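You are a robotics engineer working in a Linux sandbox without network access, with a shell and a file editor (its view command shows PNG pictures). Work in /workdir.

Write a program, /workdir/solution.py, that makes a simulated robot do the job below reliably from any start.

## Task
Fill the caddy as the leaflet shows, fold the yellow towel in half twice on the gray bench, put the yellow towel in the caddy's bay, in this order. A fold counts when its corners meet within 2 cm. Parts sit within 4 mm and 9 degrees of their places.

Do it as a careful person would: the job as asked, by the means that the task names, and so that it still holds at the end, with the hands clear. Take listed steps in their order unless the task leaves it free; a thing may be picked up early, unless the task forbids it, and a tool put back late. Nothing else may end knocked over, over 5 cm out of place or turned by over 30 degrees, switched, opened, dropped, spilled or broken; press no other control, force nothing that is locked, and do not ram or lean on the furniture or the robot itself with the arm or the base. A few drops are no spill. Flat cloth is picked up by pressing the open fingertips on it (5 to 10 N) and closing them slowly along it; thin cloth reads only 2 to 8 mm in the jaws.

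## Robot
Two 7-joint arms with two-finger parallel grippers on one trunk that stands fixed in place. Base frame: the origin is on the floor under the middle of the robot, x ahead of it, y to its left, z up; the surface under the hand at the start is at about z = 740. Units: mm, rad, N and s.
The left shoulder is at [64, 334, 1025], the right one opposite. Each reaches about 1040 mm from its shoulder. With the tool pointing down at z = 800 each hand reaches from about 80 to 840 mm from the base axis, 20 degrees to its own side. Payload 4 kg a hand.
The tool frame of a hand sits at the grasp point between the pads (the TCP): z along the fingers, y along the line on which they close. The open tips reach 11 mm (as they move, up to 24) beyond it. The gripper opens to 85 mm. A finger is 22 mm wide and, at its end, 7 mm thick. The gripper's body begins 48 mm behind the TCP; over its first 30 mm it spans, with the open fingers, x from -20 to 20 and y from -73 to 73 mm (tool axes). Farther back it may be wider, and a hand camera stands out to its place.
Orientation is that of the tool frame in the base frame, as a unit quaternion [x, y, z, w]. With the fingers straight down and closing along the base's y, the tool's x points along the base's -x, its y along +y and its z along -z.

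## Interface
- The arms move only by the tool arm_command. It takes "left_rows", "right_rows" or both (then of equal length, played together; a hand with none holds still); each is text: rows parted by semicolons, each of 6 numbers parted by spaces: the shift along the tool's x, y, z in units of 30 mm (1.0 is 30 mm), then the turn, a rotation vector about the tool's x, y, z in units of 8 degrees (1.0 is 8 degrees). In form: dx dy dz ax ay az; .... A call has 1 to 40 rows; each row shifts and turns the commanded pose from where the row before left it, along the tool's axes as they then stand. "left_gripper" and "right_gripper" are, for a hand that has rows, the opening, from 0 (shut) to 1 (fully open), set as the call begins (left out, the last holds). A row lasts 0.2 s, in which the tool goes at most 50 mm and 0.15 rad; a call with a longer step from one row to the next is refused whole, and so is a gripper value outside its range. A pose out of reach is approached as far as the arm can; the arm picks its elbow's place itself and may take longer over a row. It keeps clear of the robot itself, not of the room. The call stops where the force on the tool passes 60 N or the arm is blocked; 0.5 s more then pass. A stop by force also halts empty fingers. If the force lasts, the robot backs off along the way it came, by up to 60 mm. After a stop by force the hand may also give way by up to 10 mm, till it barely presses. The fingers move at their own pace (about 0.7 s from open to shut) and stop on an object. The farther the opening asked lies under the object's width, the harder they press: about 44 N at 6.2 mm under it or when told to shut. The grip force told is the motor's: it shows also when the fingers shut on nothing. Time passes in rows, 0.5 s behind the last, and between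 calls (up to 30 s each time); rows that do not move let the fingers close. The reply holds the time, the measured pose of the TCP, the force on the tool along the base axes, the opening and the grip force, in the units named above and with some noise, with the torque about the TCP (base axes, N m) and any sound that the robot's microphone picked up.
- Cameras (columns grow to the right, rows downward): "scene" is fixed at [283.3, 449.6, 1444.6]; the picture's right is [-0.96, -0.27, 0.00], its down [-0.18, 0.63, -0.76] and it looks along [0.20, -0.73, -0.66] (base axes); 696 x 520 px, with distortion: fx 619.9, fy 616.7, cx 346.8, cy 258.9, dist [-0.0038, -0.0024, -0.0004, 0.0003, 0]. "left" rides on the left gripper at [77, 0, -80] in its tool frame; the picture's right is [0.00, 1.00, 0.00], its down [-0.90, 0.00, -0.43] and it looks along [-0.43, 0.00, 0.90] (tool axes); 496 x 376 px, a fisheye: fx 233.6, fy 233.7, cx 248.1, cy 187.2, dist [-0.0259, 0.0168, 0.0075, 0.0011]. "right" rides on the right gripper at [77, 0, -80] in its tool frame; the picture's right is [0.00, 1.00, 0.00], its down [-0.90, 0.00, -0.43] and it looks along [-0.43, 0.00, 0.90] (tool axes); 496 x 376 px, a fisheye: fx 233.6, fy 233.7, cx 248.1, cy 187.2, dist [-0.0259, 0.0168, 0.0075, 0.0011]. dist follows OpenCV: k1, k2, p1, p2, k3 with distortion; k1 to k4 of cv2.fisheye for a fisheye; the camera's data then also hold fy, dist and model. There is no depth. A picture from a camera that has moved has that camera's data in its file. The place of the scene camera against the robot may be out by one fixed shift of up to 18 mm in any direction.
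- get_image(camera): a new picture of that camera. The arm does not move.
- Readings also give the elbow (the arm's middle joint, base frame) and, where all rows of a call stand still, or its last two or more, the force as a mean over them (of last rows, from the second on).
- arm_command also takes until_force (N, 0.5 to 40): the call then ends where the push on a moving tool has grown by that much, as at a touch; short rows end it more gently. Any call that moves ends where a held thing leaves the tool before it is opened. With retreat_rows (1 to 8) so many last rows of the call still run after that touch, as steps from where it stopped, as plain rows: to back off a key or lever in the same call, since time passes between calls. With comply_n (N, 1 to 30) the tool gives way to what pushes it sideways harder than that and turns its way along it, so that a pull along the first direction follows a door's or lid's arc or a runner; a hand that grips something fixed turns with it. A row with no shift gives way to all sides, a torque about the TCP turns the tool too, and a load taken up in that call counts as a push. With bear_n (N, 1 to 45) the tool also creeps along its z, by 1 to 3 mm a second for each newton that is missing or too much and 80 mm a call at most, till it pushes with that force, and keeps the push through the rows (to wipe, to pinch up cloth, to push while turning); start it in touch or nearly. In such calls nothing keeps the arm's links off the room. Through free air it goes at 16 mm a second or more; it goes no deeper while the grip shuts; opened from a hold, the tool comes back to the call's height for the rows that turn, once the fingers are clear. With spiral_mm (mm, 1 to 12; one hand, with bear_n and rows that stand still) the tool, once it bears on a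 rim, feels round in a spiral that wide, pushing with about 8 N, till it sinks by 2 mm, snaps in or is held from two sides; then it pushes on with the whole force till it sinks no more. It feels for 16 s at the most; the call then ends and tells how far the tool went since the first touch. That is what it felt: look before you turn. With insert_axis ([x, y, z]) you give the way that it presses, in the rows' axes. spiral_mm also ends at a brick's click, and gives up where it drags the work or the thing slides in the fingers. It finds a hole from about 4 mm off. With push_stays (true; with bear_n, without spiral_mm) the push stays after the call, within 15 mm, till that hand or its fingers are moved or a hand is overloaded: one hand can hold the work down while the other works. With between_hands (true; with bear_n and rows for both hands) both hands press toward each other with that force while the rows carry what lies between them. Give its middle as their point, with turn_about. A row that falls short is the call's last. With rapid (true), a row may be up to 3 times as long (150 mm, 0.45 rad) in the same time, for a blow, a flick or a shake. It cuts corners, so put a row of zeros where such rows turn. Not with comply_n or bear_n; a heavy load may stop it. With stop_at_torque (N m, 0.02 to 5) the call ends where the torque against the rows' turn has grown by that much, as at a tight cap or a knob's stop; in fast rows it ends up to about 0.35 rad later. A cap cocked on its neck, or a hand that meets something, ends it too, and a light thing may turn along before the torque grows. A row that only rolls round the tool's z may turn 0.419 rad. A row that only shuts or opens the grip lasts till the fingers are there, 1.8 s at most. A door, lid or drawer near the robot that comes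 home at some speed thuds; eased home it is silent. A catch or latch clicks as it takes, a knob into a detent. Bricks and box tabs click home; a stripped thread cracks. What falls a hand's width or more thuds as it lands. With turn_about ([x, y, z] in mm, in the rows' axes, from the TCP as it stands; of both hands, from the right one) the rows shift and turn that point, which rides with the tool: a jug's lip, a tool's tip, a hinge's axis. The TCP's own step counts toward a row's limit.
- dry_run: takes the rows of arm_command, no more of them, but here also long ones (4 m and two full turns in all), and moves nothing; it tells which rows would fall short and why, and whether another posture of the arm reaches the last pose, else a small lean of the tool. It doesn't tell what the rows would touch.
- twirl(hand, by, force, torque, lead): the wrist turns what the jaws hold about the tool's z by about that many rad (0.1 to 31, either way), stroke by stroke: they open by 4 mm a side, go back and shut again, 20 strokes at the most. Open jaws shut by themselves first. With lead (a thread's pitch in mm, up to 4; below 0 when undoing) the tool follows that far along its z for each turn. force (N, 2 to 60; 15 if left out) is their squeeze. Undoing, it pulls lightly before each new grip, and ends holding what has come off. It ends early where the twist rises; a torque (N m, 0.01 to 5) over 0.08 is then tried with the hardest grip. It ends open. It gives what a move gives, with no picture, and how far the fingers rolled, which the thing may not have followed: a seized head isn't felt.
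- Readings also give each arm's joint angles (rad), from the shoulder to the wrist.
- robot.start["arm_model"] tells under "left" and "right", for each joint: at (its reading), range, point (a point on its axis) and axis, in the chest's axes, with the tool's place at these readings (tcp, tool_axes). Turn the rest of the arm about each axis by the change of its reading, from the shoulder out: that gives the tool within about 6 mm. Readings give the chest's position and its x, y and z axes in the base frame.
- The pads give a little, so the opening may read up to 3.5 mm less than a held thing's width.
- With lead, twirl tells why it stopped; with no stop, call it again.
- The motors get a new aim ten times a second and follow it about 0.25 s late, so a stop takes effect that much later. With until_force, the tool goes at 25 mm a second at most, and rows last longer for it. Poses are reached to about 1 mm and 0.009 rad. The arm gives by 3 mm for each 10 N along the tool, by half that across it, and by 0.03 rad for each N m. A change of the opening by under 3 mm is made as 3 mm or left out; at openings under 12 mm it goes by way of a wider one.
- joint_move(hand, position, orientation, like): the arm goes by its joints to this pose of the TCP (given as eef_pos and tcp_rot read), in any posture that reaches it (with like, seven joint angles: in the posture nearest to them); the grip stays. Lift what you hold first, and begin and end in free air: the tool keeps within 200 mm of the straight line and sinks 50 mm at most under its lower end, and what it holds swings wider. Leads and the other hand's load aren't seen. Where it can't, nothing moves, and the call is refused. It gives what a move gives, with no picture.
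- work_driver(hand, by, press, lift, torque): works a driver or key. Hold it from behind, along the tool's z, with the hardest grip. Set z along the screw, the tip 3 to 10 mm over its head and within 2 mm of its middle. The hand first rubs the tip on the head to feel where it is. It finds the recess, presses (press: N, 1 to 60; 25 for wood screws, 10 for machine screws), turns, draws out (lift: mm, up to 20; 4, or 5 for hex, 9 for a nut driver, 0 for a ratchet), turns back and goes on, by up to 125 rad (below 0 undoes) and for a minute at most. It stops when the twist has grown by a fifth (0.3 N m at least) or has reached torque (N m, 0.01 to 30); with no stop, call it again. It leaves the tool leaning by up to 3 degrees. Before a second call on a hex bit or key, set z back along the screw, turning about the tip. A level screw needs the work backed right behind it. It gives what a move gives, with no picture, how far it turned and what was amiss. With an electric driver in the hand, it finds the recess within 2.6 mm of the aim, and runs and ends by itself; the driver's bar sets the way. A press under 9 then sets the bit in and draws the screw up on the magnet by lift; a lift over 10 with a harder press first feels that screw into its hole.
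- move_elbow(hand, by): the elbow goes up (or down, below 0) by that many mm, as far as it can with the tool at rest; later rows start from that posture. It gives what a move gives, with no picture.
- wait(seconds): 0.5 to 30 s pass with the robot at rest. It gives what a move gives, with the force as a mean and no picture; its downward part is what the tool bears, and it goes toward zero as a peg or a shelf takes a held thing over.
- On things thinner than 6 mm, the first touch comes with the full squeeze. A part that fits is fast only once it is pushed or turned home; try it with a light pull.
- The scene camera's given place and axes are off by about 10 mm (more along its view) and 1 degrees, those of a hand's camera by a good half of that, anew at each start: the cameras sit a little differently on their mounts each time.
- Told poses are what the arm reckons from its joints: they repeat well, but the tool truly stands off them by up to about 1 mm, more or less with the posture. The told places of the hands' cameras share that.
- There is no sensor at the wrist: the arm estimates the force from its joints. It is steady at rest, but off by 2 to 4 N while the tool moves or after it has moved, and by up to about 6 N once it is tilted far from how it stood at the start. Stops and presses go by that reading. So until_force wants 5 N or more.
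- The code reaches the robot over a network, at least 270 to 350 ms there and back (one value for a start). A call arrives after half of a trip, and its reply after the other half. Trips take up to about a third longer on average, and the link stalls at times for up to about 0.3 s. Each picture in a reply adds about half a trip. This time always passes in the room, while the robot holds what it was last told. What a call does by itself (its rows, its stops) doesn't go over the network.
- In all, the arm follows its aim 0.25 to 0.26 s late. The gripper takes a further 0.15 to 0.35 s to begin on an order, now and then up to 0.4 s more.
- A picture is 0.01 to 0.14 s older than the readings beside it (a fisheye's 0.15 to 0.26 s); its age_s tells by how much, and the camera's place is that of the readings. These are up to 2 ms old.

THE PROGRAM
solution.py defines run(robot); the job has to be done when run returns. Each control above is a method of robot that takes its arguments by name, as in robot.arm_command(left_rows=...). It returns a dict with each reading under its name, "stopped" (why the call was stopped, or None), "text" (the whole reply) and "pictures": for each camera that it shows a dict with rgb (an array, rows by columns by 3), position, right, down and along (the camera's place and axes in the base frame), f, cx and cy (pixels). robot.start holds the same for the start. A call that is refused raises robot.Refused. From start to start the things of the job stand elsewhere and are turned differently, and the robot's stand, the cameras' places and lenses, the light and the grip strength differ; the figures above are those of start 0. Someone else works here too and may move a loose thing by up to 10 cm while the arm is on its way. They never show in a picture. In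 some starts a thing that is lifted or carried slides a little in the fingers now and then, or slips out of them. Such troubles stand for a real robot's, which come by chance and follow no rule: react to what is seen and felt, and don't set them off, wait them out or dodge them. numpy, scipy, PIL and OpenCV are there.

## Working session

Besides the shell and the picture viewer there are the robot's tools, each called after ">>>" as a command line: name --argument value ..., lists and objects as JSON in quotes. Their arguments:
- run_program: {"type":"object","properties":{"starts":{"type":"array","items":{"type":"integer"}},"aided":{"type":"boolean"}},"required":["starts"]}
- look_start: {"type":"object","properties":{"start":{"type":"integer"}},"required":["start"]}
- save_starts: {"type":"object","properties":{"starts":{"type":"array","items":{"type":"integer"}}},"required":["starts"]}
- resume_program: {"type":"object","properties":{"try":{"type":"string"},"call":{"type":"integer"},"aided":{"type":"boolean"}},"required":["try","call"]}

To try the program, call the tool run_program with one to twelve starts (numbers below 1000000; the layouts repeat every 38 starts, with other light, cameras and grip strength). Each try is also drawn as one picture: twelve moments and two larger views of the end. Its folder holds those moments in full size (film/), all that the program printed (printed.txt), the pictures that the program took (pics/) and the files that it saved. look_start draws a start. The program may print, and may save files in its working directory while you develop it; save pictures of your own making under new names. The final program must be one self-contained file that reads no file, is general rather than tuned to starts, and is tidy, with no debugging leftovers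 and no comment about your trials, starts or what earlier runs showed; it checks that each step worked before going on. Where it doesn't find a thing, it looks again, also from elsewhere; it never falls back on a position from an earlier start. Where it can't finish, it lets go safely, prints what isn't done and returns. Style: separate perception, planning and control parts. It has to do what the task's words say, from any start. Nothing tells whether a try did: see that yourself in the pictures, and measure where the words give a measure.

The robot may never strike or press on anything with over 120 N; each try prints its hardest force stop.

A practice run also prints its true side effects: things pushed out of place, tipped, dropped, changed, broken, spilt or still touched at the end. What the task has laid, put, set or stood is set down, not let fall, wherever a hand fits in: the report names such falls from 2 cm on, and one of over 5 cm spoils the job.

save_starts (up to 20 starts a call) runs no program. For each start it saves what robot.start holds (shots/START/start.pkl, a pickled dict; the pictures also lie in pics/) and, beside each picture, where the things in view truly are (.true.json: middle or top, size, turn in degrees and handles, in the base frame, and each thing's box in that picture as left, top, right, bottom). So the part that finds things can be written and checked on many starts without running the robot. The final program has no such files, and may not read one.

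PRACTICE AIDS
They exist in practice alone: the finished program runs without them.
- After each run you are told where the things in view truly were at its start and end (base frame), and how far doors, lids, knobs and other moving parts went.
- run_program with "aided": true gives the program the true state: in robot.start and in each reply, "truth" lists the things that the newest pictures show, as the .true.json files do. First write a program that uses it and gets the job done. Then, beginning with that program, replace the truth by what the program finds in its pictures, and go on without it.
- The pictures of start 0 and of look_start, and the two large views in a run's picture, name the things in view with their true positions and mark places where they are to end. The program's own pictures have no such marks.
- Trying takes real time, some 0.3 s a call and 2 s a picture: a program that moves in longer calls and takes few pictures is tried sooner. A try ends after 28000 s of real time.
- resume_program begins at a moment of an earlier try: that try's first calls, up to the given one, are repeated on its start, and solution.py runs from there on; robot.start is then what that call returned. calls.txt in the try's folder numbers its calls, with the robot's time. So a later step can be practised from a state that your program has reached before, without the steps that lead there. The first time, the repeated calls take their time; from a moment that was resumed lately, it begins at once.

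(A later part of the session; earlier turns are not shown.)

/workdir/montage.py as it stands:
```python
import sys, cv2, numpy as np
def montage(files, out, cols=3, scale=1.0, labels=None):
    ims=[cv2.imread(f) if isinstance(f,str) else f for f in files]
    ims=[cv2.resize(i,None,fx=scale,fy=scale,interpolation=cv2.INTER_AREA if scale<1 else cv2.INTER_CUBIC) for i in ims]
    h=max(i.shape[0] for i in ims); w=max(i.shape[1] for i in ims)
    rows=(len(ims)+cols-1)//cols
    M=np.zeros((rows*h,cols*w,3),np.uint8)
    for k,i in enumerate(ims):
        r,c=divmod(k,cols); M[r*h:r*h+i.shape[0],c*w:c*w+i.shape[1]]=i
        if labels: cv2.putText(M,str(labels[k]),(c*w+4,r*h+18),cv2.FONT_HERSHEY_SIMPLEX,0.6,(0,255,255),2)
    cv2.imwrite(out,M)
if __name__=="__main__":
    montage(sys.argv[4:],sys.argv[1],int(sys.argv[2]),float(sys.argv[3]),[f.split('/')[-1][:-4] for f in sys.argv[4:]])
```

View /workdir/tmp/m.png

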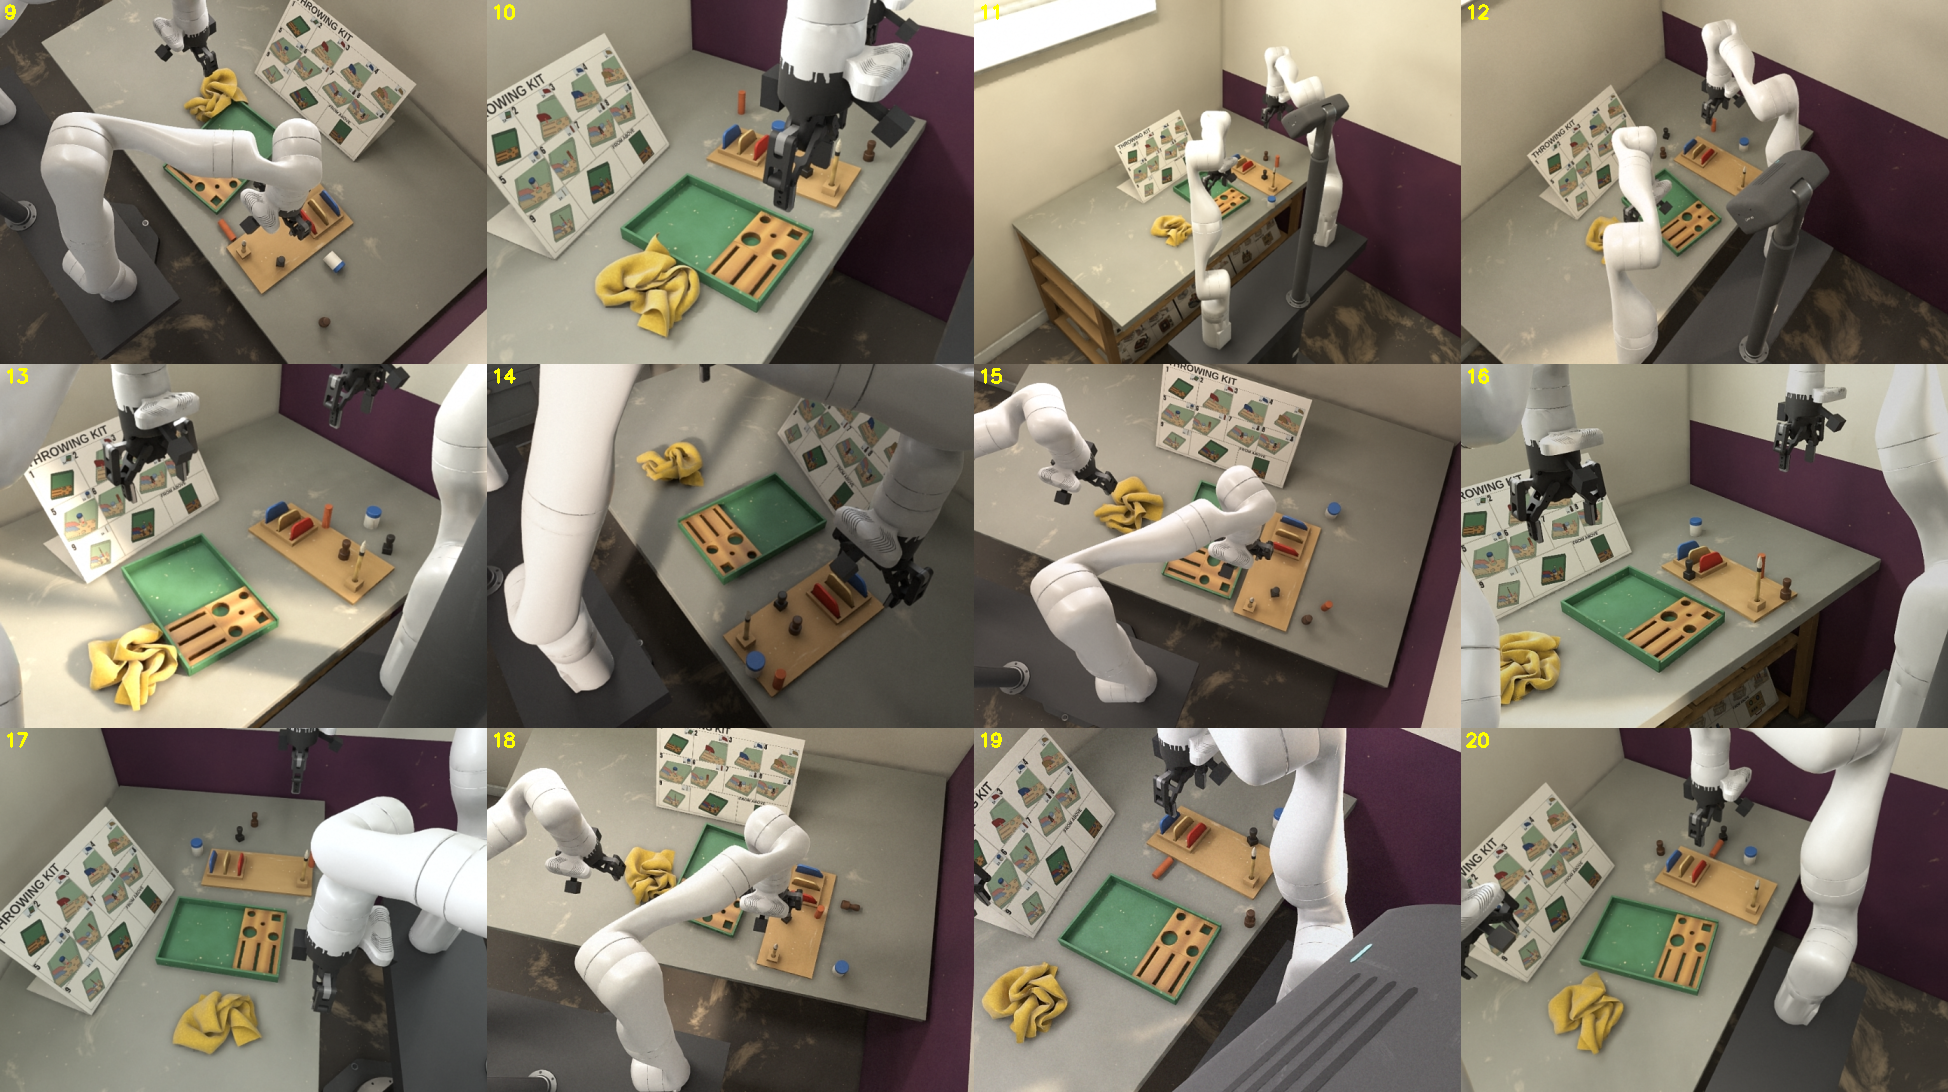

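```bash
cd /workdir; cat > lib0.py <<'E'
import numpy as np, cv2, time, pickle
from scipy.spatial.transform import Rotation as Rot
def Rz(a): return Rot.from_euler('z',a).as_matrix()
def Ry(a): return Rot.from_euler('y',a).as_matrix()
def Rx(a): return Rot.from_euler('x',a).as_matrix()
DOWN=np.diag([-1.,1,-1])
def pose(r,h): return np.array(r[h+'_eef_pos'],float), Rot.from_quat(r[h+'_tcp_rot']).as_matrix()
def rows_between(p0,R0,p1,R1,step=45,rstep=0.14,n=None):
    rv=Rot.from_matrix(R0.T@R1).as_rotvec()
    n=n or max(1,int(np.ceil(max(np.linalg.norm(p1-p0)/step,np.linalg.norm(rv)/rstep))))
    rows=[];R=R0
    for k in range(n):
        rows.append(np.r_[R.T@(p1-p0)/n/30, rv/n/np.radians(8)])
        R=R@Rot.from_rotvec(rv/n).as_matrix()
    return rows
def txt(rows): return '; '.join(' '.join(f'{v:.5f}' for v in r) for r in rows)
class B:
    def __init__(s,robot): s.robot=robot; s.r=robot.start; s.n=0
    def go(s,h,p,R,step=45,**kw):
        p0,R0=pose(s.r,h)
        rows=rows_between(p0,R0,np.array(p,float),R,step)
        for i in range(0,len(rows),40):
            t=time.time()
            s.r=s.robot.arm_command(**{h+'_rows':txt(rows[i:i+40])},**kw)
            p1,R1=pose(s.r,h)
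            print(h,'t',s.r['time'],'real %.1f'%(time.time()-t),'err',np.round(p1-p,1),np.round(Rot.from_matrix(R.T@R1).as_rotvec(),3),'F',s.r[h+'_wrist_force'],'w',s.r[h+'_width'],s.r['stopped'],list(s.r.get('pictures',{})))
        return s.r
    def look(s,c):
        t=time.time()
        r=s.robot.get_image(camera=c); print('img',c,'%.1f'%(time.time()-t),r.get('time'))
        return r
def camR(pitch,yaw=0):
    return Rz(yaw)@Ry(-pitch)@DOWN
def tcp_for_cam(c,R): return np.array(c,float)-R@np.array([77,0,-80.])
E
cat lib0.py > solution.py; cat >> solution.py <<'E'
def run(robot):
    import os
    print(os.getcwd(), [a for a in dir(robot) if a[0]!='_'])
    b=B(robot)
    T={t['name']:t for t in robot.start['truth']} if isinstance(robot.start['truth'],list) else robot.start['truth']
    print(T.keys())
    b.go('left',[400,250,1050],DOWN); print(b.r['text']); print(b.r.keys())
    # leaflet
    R=camR(np.radians(30))
    for y in (-60,-200,-330):
        b.go('right',tcp_for_cam([690,y,1010],R),R); r=b.look('right')
    print(r['text'])
    R=camR(np.radians(-25))
    b.go('right',tcp_for_cam([440,-200,960],R),R); b.look('right')
    b.go('right',tcp_for_cam([380,-200,920],DOWN),DOWN); b.look('right')
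    b.go('right',tcp_for_cam([380,-200,1020],DOWN),DOWN)
    b.go('right',tcp_for_cam([330,-400,1020],DOWN),DOWN); b.look('right')
    b.go('right',tcp_for_cam([480,-400,960],DOWN),DOWN); b.look('right')
    b.look('scene')
E
```

```text
(no output)
```

>>> run_program --starts '[0]' --aided true

```text
start 0: the program ran to its end; ended at 25 s after 17 calls; force stops 0; side effects: none; picture: runs/003_start0/film.png
truly, at the start (base frame, mm): green caddy middle [531.0, -200.0, 755.0], turned -89.0 degrees; bamboo rib middle [602.0, -442.0, 776.0], turned -92.0 degrees; blue rib middle [645.0, -443.0, 776.0], turned -92.0 degrees; red rib middle [559.0, -440.0, 776.0], turned -92.0 degrees; slip jar middle [326.0, -307.0, 765.0], turned -103.0 degrees; texture roller middle [591.0, -332.0, 765.0], turned 53.0 degrees; round stamp middle [414.0, -411.0, 775.0], turned -64.0 degrees; square stamp middle [420.0, -358.0, 775.0], turned -173.0 degrees; slip brush middle [371.0, -392.0, 819.0], turned -92.0 degrees; yellow towel middle [590.0, 35.0, 759.0], its own corners [[549.0, 31.0, 741.0], [504.0, 102.0, 760.0], [660.0, 35.0, 741.0], [636.0, -60.0, 741.0]], 27% lying open; gray bench top [685.0, -120.0, 740.0], turned -90.0 degrees; caddy's bay top [586.0, -199.0, 746.0], turned -89.0 degrees; drying board middle [504.0, -437.0, 754.0], turned -92.0 degrees
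truly, at the end (base frame, mm): green caddy middle [531.0, -200.0, 755.0], turned -89.0 degrees; bamboo rib middle [602.0, -442.0, 776.0], turned -92.0 degrees; blue rib middle [645.0, -443.0, 776.0], turned -92.0 degrees; red rib middle [559.0, -440.0, 776.0], turned -92.0 degrees; slip jar middle [326.0, -307.0, 765.0], turned -103.0 degrees; texture roller middle [591.0, -332.0, 765.0], turned 53.0 degrees; round stamp middle [414.0, -411.0, 775.0], turned -64.0 degrees; square stamp middle [420.0, -358.0, 775.0], turned -173.0 degrees; slip brush middle [371.0, -392.0, 819.0], turned -92.0 degrees; yellow towel middle [590.0, 35.0, 759.0], its own corners [[549.0, 31.0, 741.0], [504.0, 102.0, 760.0], [660.0, 35.0, 741.0], [636.0, -60.0, 741.0]], 27% lying open; gray bench top [685.0, -120.0, 740.0], turned -90.0 degrees; caddy's bay top [586.0, -199.0, 746.0], turned -89.0 degrees; drying board middle [504.0, -437.0, 754.0], turned -92.0 degrees; throwing kit leaflet middle [847.0, -129.0, 873.0], turned -89.0 degrees
/workdir/runs/003_start0 ['Refused', 'start']
dict_keys(['green caddy', 'bamboo rib', 'blue rib', 'red rib', 'slip jar', 'texture roller', 'round stamp', 'square stamp', 'slip brush', 'yellow towel', 'gray bench', "caddy's bay", 'drying board'])
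left t 2.0 real 2.5 err [0.1 0.  0.1] [ 0.002  0.002 -0.002] F [-0.9, -1.2, 0.7] w 85.1 None []
time: 2.0
left_eef_pos: [400.1, 250.0, 1050.1]
left_tcp_rot: [-0.001, 1.0, -0.001, -0.001]
left_wrist_force: [-0.9, -1.2, 0.7]
left_moment: [0.28, -0.22, -0.16]
left_width: 85.1
left_finger_force: 0.1
left_joint angles: [0.379, 0.108, 0.173, 1.733, -0.023, 1.304, 2.941]
left_elbow: [105.0, 318.0, 1443.2]
right_eef_pos: [490.0, -552.5, 1024.1]
right_tcp_rot: [0.0, 1.0, 0.0, 0.0]
right_wrist_force: [0.1, -0.1, -0.5]
right_moment: [0.04, -0.01, -0.02]
right_width: 85.1
right_finger_force: 0.1
right_joint angles: [-0.044, 0.49, 0.71, 1.384, -0.318, 1.382, -2.386]
right_elbow: [260.9, -346.0, 1394.3]
left joints allow a turn about the tool's z of: [0.0, -6.109]
chest position: [0.0, -0.0, 1024.7]
chest axes: [[1.0, 0.0001, 0.0], [-0.0001, 1.0, 0.0], [0.0, 0.0, 1.0]]
dict_keys(['stopped', 'text', 'time', 'left_eef_pos', 'left_tcp_rot', 'left_wrist_force', 'left_moment', 'left_width', 'left_finger_force', 'left_joint angles', 'left_elbow', 'right_eef_pos', 'right_tcp_rot', 'right_wrist_force', 'right_moment', 'right_width', 'right_finger_force', 'right_joint angles', 'right_elbow', "left joints allow a turn about the tool's z of", 'chest position', 'chest axes', 'truth', 'pictures'])
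right t 6.2 real 5.3 err [-4.  -4.5  0.6] [-0.002  0.006 -0.006] F [1.0, -1.3, 0.6] w 85.1 None []
img right 1.9 None
right t 8.9 real 2.6 err [ 0.2  0.8 -0.1] [0.001 0.002 0.002] F [0.1, -1.9, 0.2] w 85.1 None []
img right 1.4 None
right t 10.9 real 2.4 err [-0.4 -1.3 -0.3] [ 0.    -0.002  0.   ] F [0.2, -1.5, -2.1] w 85.1 None []
img right 1.4 None
taken
right t 14.7 real 4.5 err [-0.4 -0.8 -0.5] [0.004 0.001 0.001] F [2.9, 2.1, 0.2] w 85.1 None []
img right 1.4 None
right t 16.9 real 2.0 err [0.4 0.3 0. ] [-0.008 -0.002 -0.002] F [0.5, -1.9, 0.8] w 85.1 None []
img right 1.8 None
right t 19.5 real 2.2 err [-0.6  0.9  0.2] [0.002 0.    0.006] F [1.3, -1.6, -0.3] w 85.1 None []
right t 21.3 real 1.9 err [ 1.  -0.3  0.1] [-0.004 -0.004 -0.004] F [1.0, -0.2, -0.2] w 85.1 None []
img right 1.4 None
right t 24.1 real 2.9 err [-0.3  0.  -0.1] [ 0.004  0.004 -0.002] F [-0.8, -1.1, -1.0] w 85.1 None []
img right 1.9 None
img scene 1.5 None
```

```bash
cd /workdir; ls runs/003_start0 runs/003_start0/pics; cat runs/003_start0/calls.txt | cut -c1-200; python3 montage.py tmp/m.png 2 2 $(ls runs/003_start0/pics/*right.png | head -5 | tail -4)
```

```text
runs/003_start0:
calls.txt
film
film.png
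pics
printed.txt
solution.py

runs/003_start0/pics:
000_left.json
000_left.png
000_right.json
000_right.png
000_scene.json
000_scene.png
004_right.json
004_right.png
006_right.json
006_right.png
008_right.json
008_right.png
011_right.json
011_right.png
014_right.json
014_right.png
017_right.json
017_right.png
020_right.json
020_right.png
021_scene.json
021_scene.png
1 2.0 s arm_command
2 6.2 s arm_command
3 6.5 s get_image
4 8.9 s arm_command
5 9.2 s get_image
6 10.9 s arm_command
7 11.2 s get_image
8 14.7 s arm_command
9 15.0 s get_image
10 16.9 s arm_command
11 17.2 s get_image
12 19.5 s arm_command
13 21.3 s arm_command
14 21.6 s get_image
15 24.1 s arm_command
16 24.3 s get_image
17 24.8 s get_image
```

View /workdir/tmp/m.png

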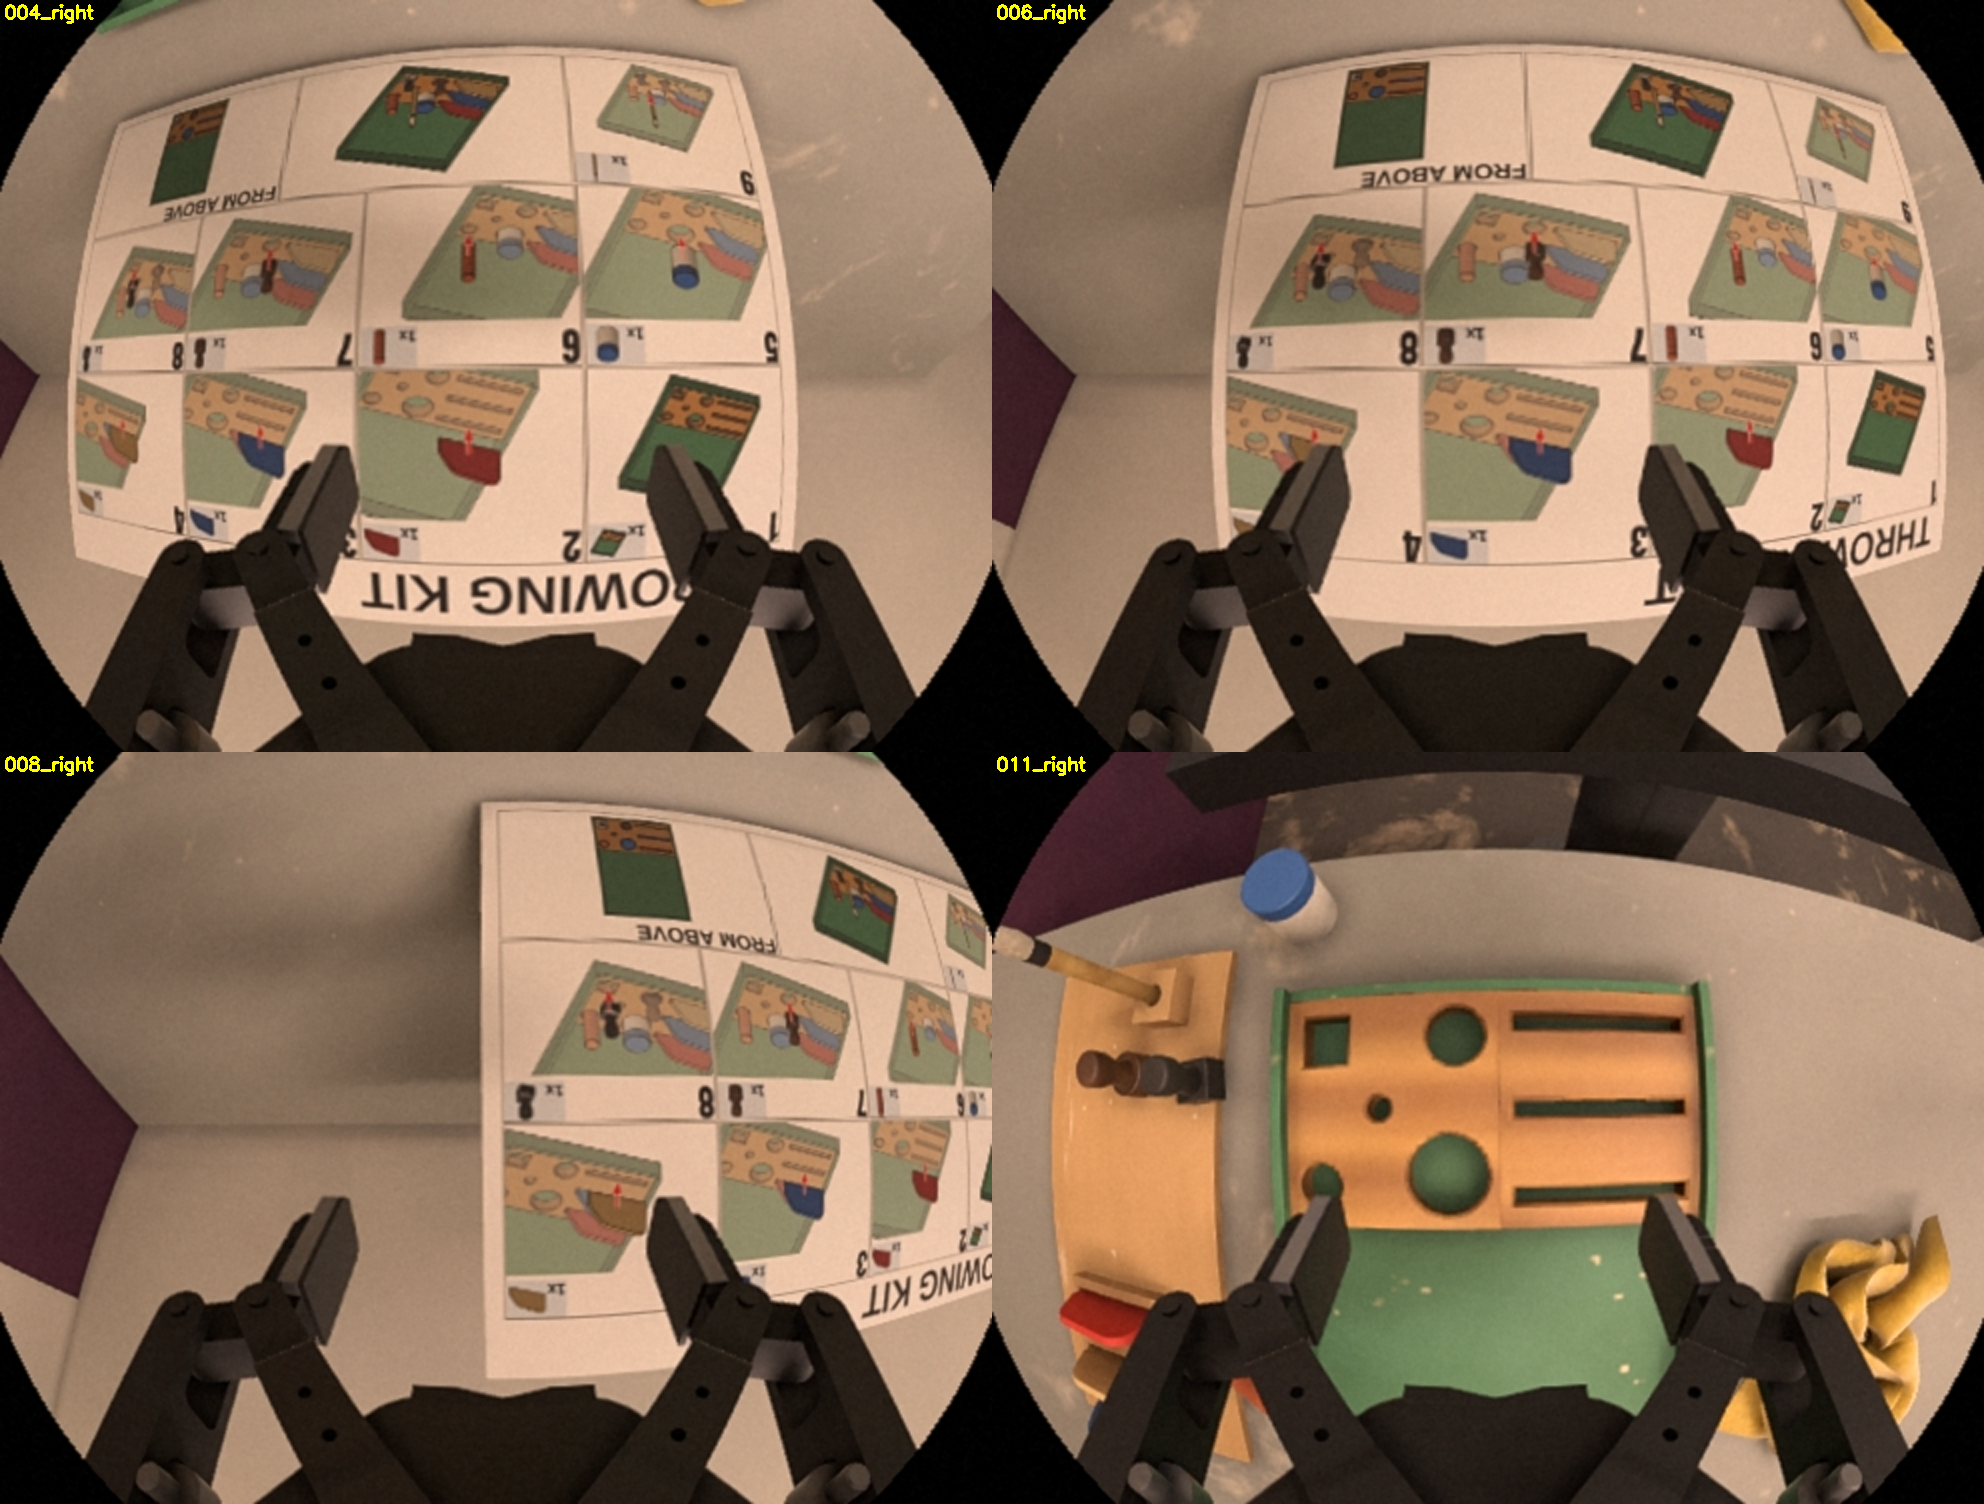

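```bash
cd /workdir; cat > camlib.py <<'E'
import json, cv2, numpy as np
def load(path):
    d=json.load(open(path[:-4]+'.json')); d['rgb']=cv2.imread(path)[:,:,::-1].copy()
    for k in ('position','right','down','along','dist'): d[k]=np.array(d[k],float)
    return d
def project(c,P):
    P=np.asarray(P,float); Q=(P-c['position'])@np.array([c['right'],c['down'],c['along']]).T
    if c['model']=='fisheye':
        r=np.hypot(Q[...,0],Q[...,1])+1e-9; th=np.arctan2(r,Q[...,2]); k=c['dist']; t2=th*th
        d=th*(1+t2*(k[0]+t2*(k[1]+t2*(k[2]+t2*k[3]))))/r
        x,y=Q[...,0]*d,Q[...,1]*d
    else:
        x,y=Q[...,0]/Q[...,2],Q[...,1]/Q[...,2]; k=c['dist']; r2=x*x+y*y; s=1+r2*(k[0]+r2*(k[1]+r2*k[4]))
        x,y=x*s+2*k[2]*x*y+k[3]*(r2+2*x*x),y*s+k[2]*(r2+2*y*y)+2*k[3]*x*y
    return np.stack([x*c['f']+c['cx'],y*c['fy']+c['cy']],-1)
def rays(c,uv):
    uv=np.asarray(uv,float); x=(uv[...,0]-c['cx'])/c['f']; y=(uv[...,1]-c['cy'])/c['fy']
    if c['model']=='fisheye':
        rd=np.hypot(x,y)+1e-9; th=rd.copy(); k=c['dist']
        for _ in range(12):
            t2=th*th; th=rd/(1+t2*(k[0]+t2*(k[1]+t2*(k[2]+t2*k[3]))))
        d=np.stack([np.sin(th)*x/rd,np.sin(th)*y/rd,np.cos(th)],-1)
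    else:
        d=np.stack([x,y,np.ones_like(x)],-1); d/=np.linalg.norm(d,axis=-1,keepdims=True)
    return d@np.array([c['right'],c['down'],c['along']])
def hit(c,uv,z):
    d=rays(c,uv); return c['position']+d*((z-c['position'][2])/d[...,2:3])
def warp(c,o,u,v,w,h):
    X,Y=np.meshgrid(np.arange(w),np.arange(h))
    P=np.asarray(o,float)+X[...,None]*np.asarray(u,float)+Y[...,None]*np.asarray(v,float)
    m=project(c,P).astype(np.float32)
    return cv2.remap(c['rgb'],m[...,0],m[...,1],cv2.INTER_CUBIC)
E
python3 - <<'E'
from camlib import *
from montage import montage
ims=[]
for n in ('004','006'):
    c=load(f'runs/003_start0/pics/{n}_right.png')
    o=np.array([847-96,-129,740.]); up=np.array([170,0,265.]); up/=np.linalg.norm(up)
    s=0.25
    im=warp(c,o+up*330+np.array([0,230,0]),np.array([0,-s,0]),-up*s,int(460/s),int(345/s))
    ims.append(im[:,:,::-1].copy())
cv2.imwrite('tmp/a.png',ims[0]);cv2.imwrite('tmp/b.png',ims[1])
montage([f'runs/003_start0/pics/{n}_right.png' for n in ('014','017','020')]+['runs/003_start0/pics/021_scene.png'],'tmp/m.png',2,1.5)
E
```

```text
(no output)
```

View /workdir/tmp/a.png

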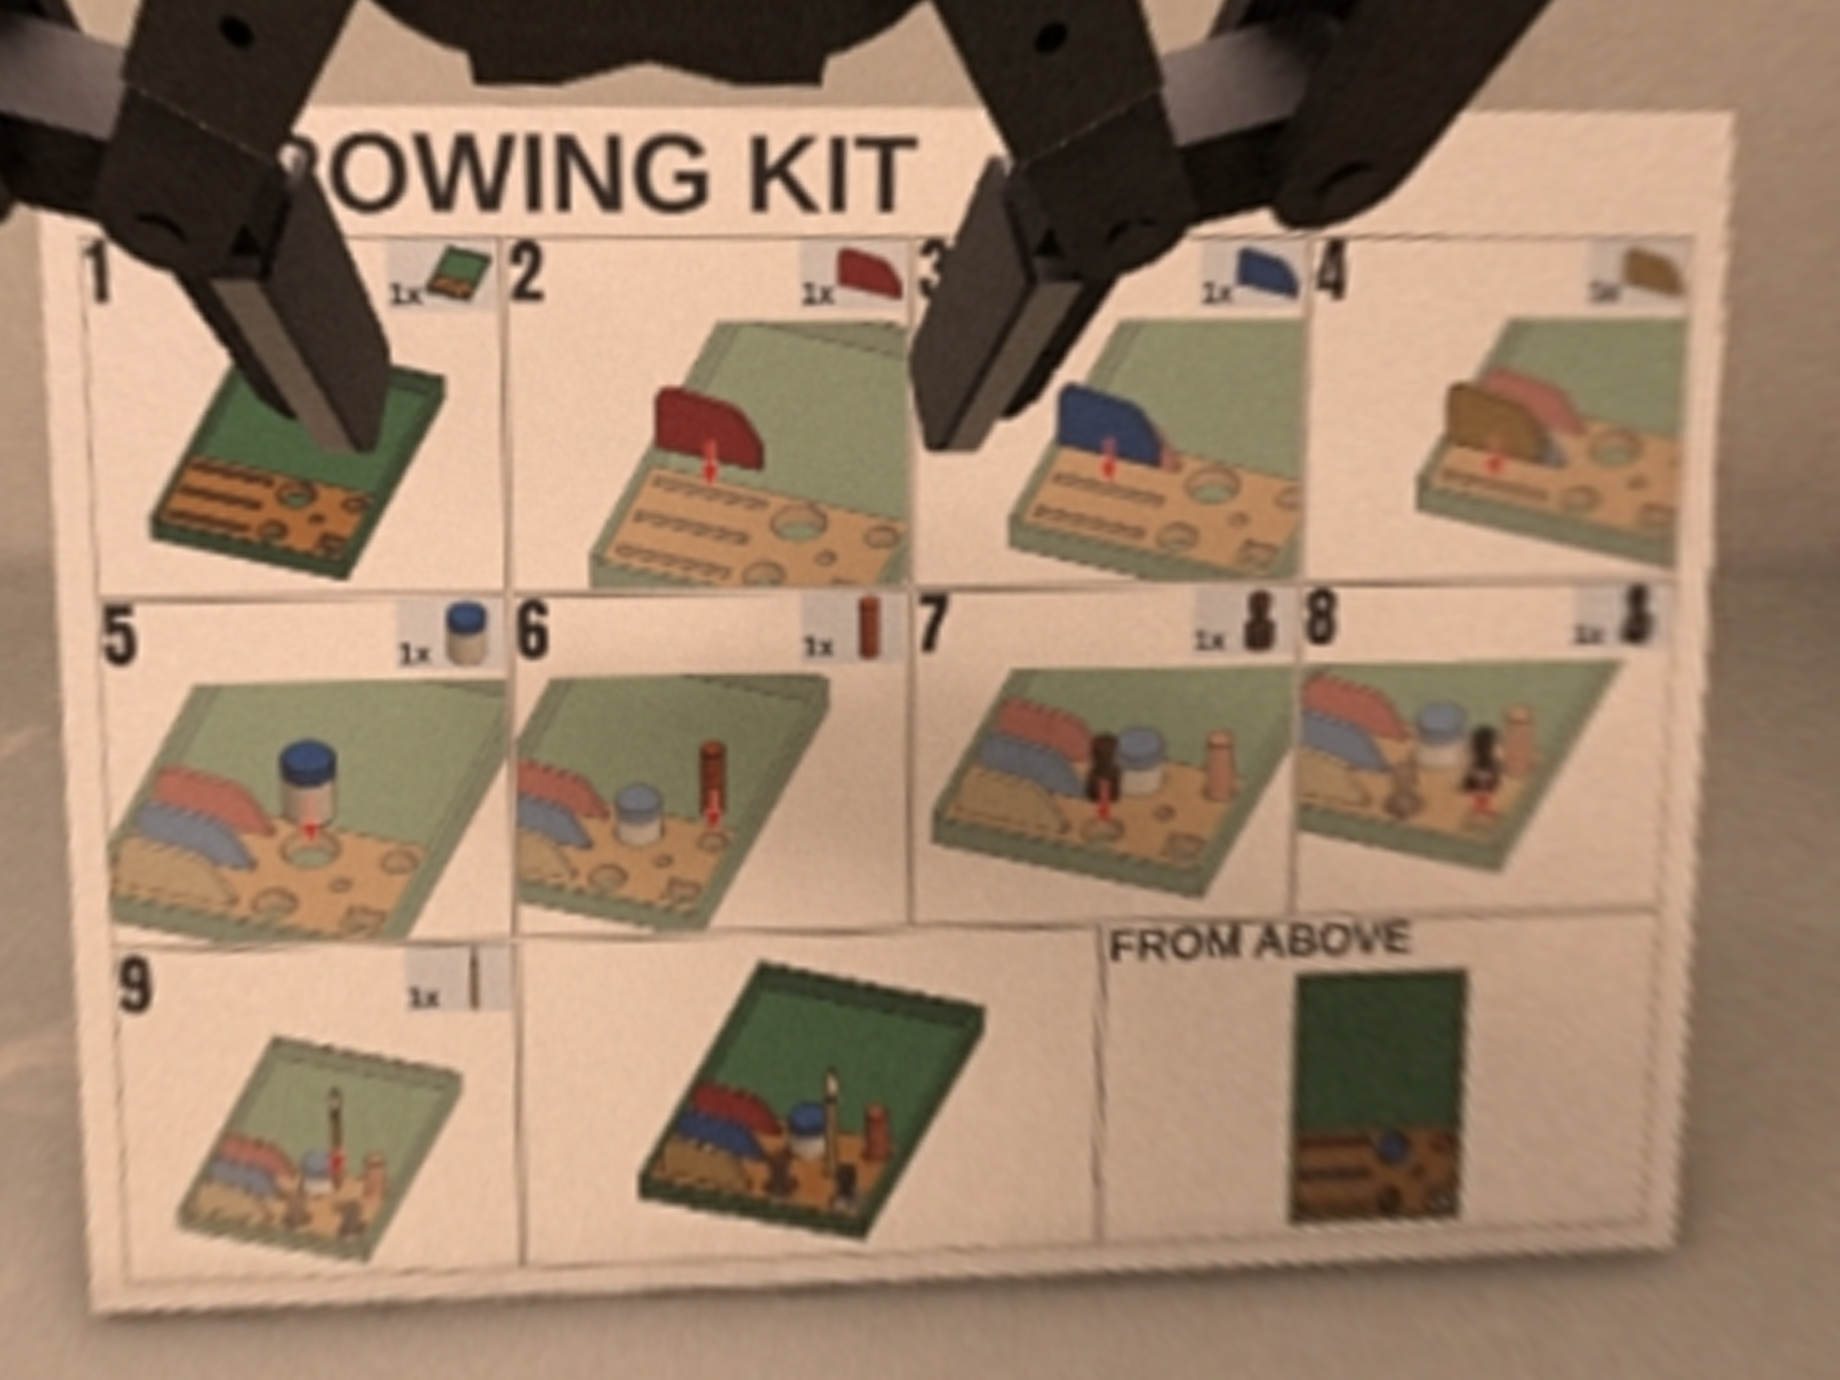

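View /workdir/tmp/m.png

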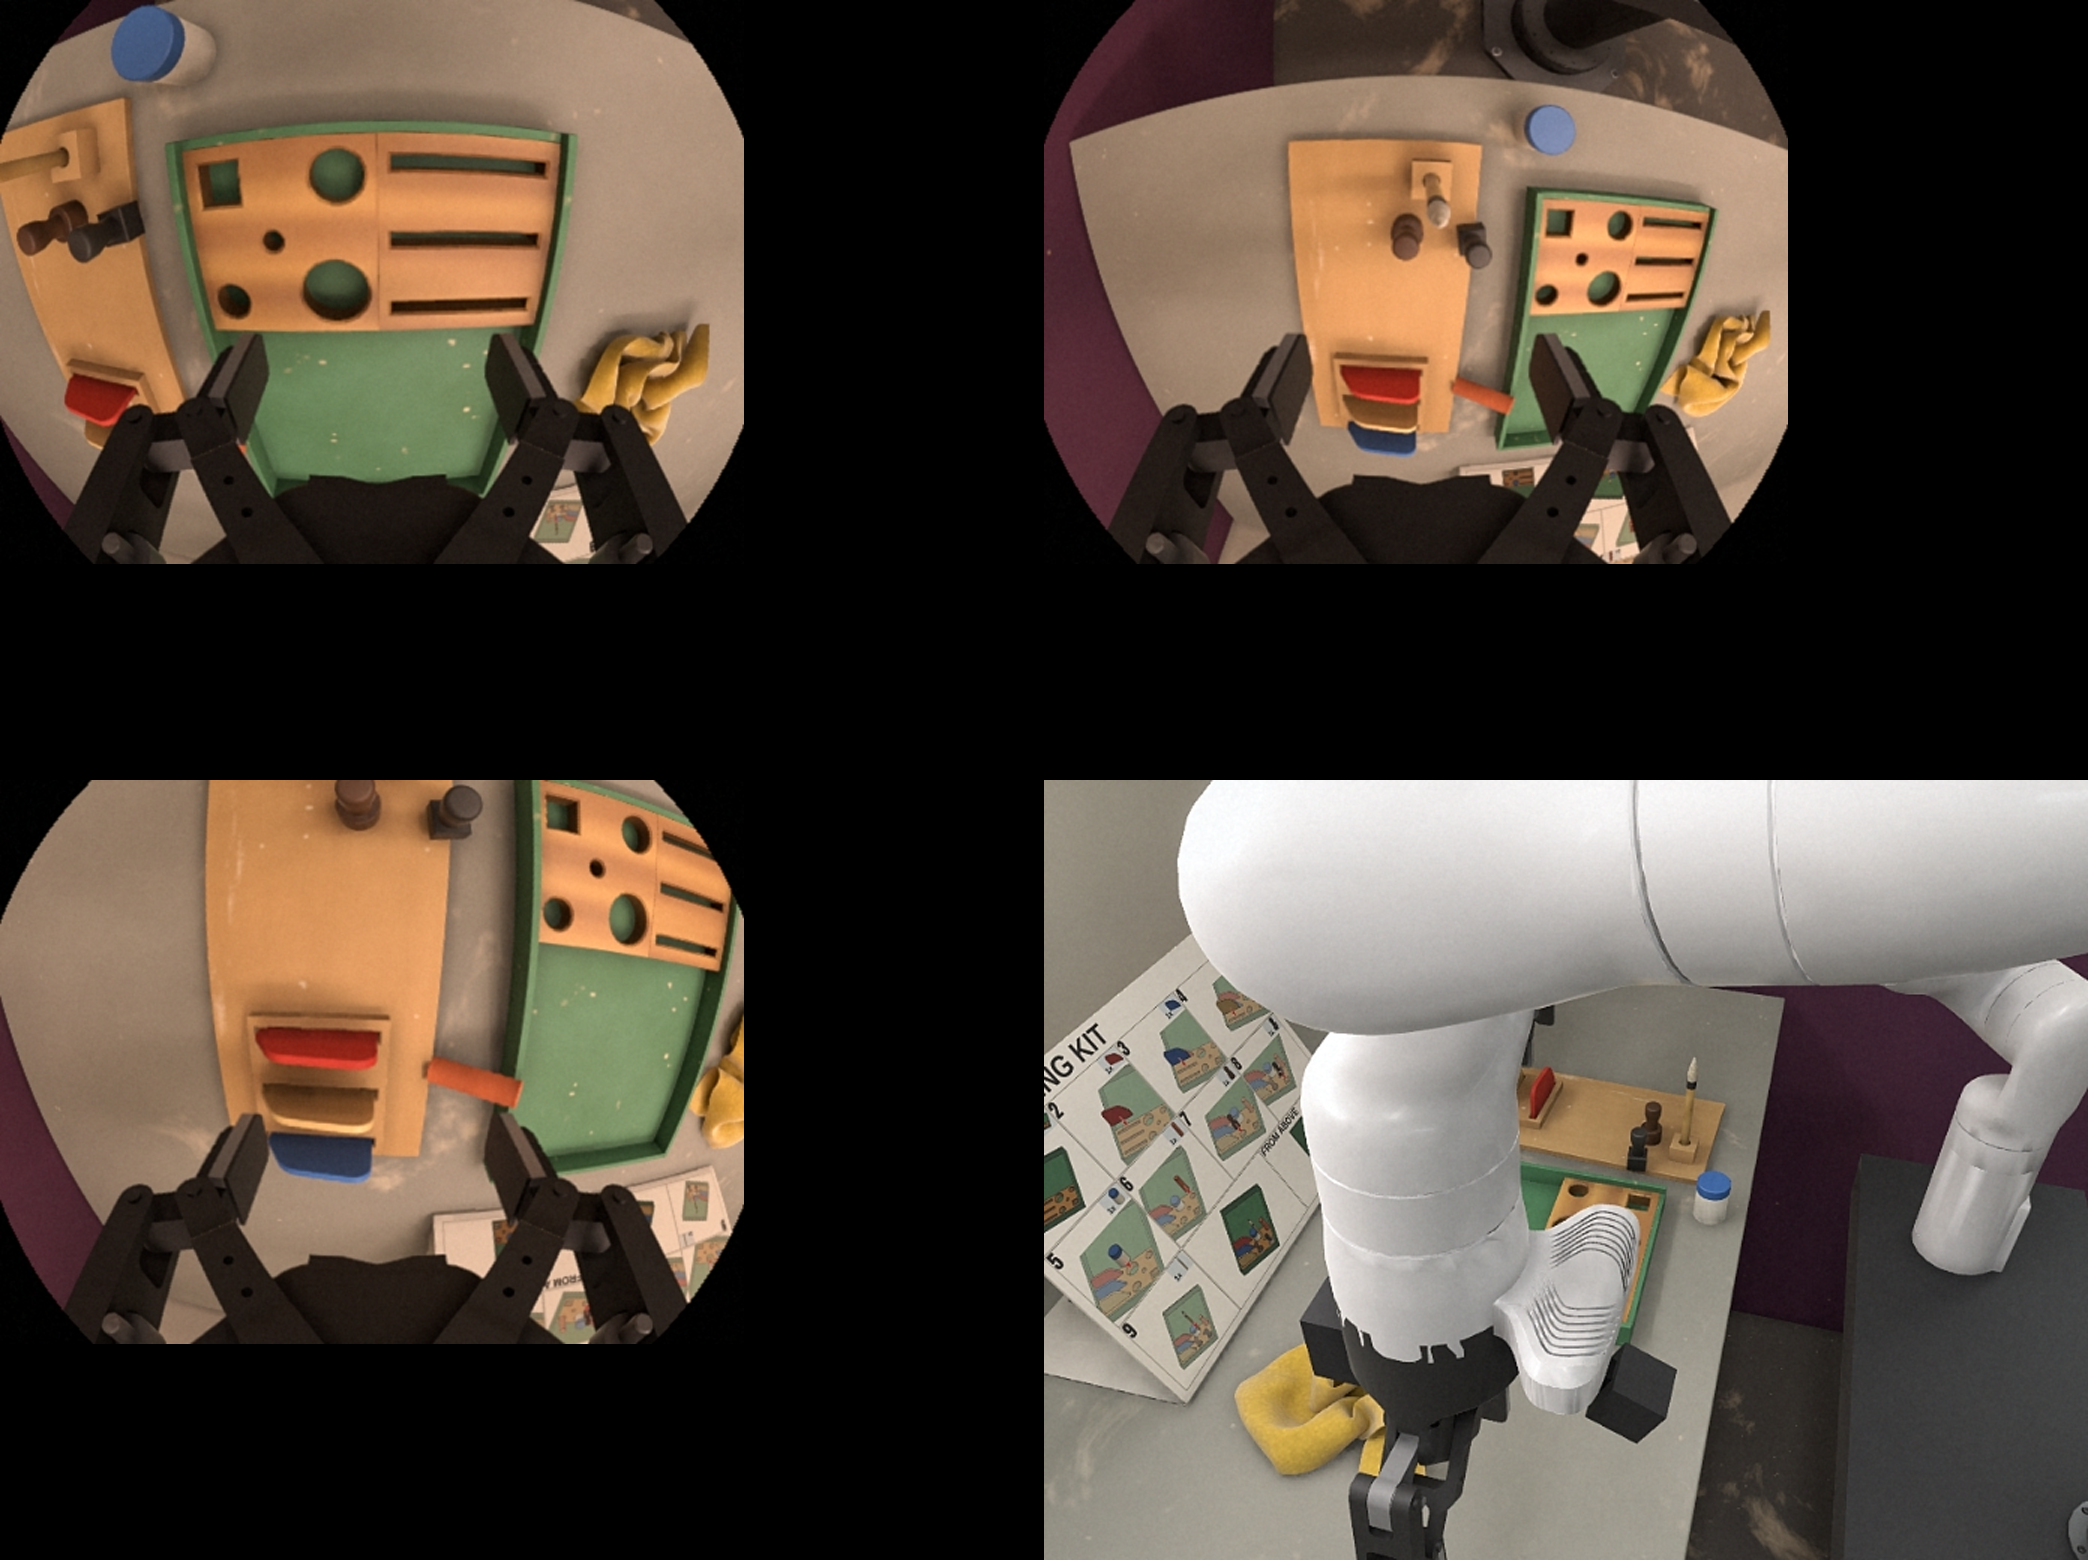

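```bash
cd /workdir; cat > lib0.py <<'E'
import numpy as np, cv2, time, pickle, json
from scipy.spatial.transform import Rotation as Rot
np.set_printoptions(precision=1,suppress=True,linewidth=160)
def Rz(a): return Rot.from_euler('z',a,degrees=True).as_matrix()
def Ry(a): return Rot.from_euler('y',a,degrees=True).as_matrix()
def Rx(a): return Rot.from_euler('x',a,degrees=True).as_matrix()
DOWN=np.diag([-1.,1,-1])
def ori(yaw=0,pitch=0,roll=0): return Rz(yaw)@Ry(-pitch)@DOWN@Rz(roll)
def V(*a): return np.array(a,float)
def pose(r,h): return np.array(r[h+'_eef_pos'],float), Rot.from_quat(r[h+'_tcp_rot']).as_matrix()
def nsteps(p0,R0,p1,R1,step,rstep=0.14):
    rv=Rot.from_matrix(R0.T@R1).as_rotvec()
    return max(1,int(np.ceil(max(np.linalg.norm(p1-p0)/step,np.linalg.norm(rv)/rstep))))
def rows_between(p0,R0,p1,R1,n):
    rv=Rot.from_matrix(R0.T@R1).as_rotvec()
    rows=[];R=R0
    for k in range(n):
        rows.append(np.r_[R.T@(p1-p0)/n/30, rv/n/np.radians(8)])
        R=R@Rot.from_rotvec(rv/n).as_matrix()
    return rows
def txt(rows): return '; '.join(' '.join(f'{v:.5f}' for v in r) for r in rows)
class B:
    def __init__(s,robot): s.robot=robot; s.r=robot.start; s.t0=time.time(); s.truth=s.r.get('truth')
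    def pose(s,h): return pose(s.r,h)
    def report(s,hs,tag=''):
        for h in hs:
            print(f"{tag} {h[0]} t{s.r['time']} real{time.time()-s.t0:.0f} p{np.array(s.r[h+'_eef_pos'])} F{s.r[h+'_wrist_force']} w{s.r[h+'_width']} g{s.r[h+'_finger_force']} j7 {s.r[h+'_joint angles'][6]}",s.r['stopped'] or '')
    def path(s,paths,step=45,tail=0,tag='',**kw):
        cur={h:s.pose(h) for h in paths}; rows={h:[] for h in paths}
        for k in range(len(next(iter(paths.values())))):
            tg={h:(np.array(paths[h][k][0],float),paths[h][k][1] if paths[h][k][1] is not None else cur[h][1]) for h in paths}
            n=max(nsteps(*cur[h],*tg[h],step) for h in paths)
            for h in paths: rows[h]+=rows_between(*cur[h],*tg[h],n); cur[h]=tg[h]
        for h in paths: rows[h]+=[np.zeros(6)]*tail
        N=len(rows[h])
        for i in range(0,N,40):
            s.r=s.robot.arm_command(**{h+'_rows':txt(rows[h][i:i+40]) for h in paths},**kw)
            if s.r['stopped']: break
        s.report(paths,tag)
        for h in paths:
            e=np.linalg.norm(s.pose(h)[0]-cur[h][0]); a=Rot.from_matrix(s.pose(h)[1].T@cur[h][1]).magnitude()
            if (e>3 or a>0.03) and not s.r['stopped']: print('   off by %.1f mm %.3f rad'%(e,a), [l for l in s.r['text'].split('\n') if ':' not in l or 'short' in l])
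        return s.r
    def go(s,h,p,R=None,grip=None,**kw):
        if grip is not None: kw[h+'_gripper']=grip
        return s.path({h:[(p,R)]},**kw)
    def rel(s,h,d,**kw): return s.go(h,s.pose(h)[0]+np.array(d,float),**kw)
    def still(s,h,n,grip=None,tag='',**kw):
        if grip is not None: kw[h+'_gripper']=grip
        s.r=s.robot.arm_command(**{h+'_rows':txt([np.zeros(6)]*n)},**kw); s.report([h],tag); return s.r
    def jm(s,h,p,R,like=None):
        kw={} if like is None else {'like':like}
        s.r=s.robot.joint_move(hand=h,position=list(map(float,p)),orientation=list(map(float,Rot.from_matrix(R).as_quat())),**kw); s.report([h],'jm'); print('   ',s.r[h+'_joint angles']); return s.r
    def look(s,c):
        r=s.robot.get_image(camera=c); s.truth=r.get('truth',s.truth)
        t=s.thing('yellow towel')
        print('img',c,*( (np.array(t['own_corners']).astype(int).tolist(),t['lies_open']) if t else ()))
        return r['pictures'][c]
    def thing(s,n):
        for t in s.truth or []:
            if t['name']==n: return t
def tcp_for_cam(c,R): return np.array(c,float)-R@np.array([77,0,-80.])
E
cat lib0.py > solution.py; cat >> solution.py <<'E'
def run(robot):
    b=B(robot)
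    t=b.thing('yellow towel'); c=np.array(t['centre'])
    R=ori(90)
    b.go('left',[c[0],c[1],900],R); b.look('left')
    b.go('left',[c[0],c[1],820],R,grip=0.7)
    b.go('left',[c[0],c[1],755],R,until_force=8,step=10); print(b.r['text'])
    b.still('left',8,grip=0,bear_n=6); b.look('left')
    b.go('left',[c[0],c[1],900],R); 
    b.go('left',[500,150,1150],R,tail=3)
    Rr=ori(60,65)
    b.go('right',[450,-300,1100],ori(0))
    b.go('right',tcp_for_cam([380,-120,1000],Rr),Rr); b.look('right'); b.look('scene'); b.look('left')
    b.still('left',10); b.look('right')
    b.go('left',[500,150,1150],ori(180),tail=3); b.look('right')
E
```

```text
(no output)
```

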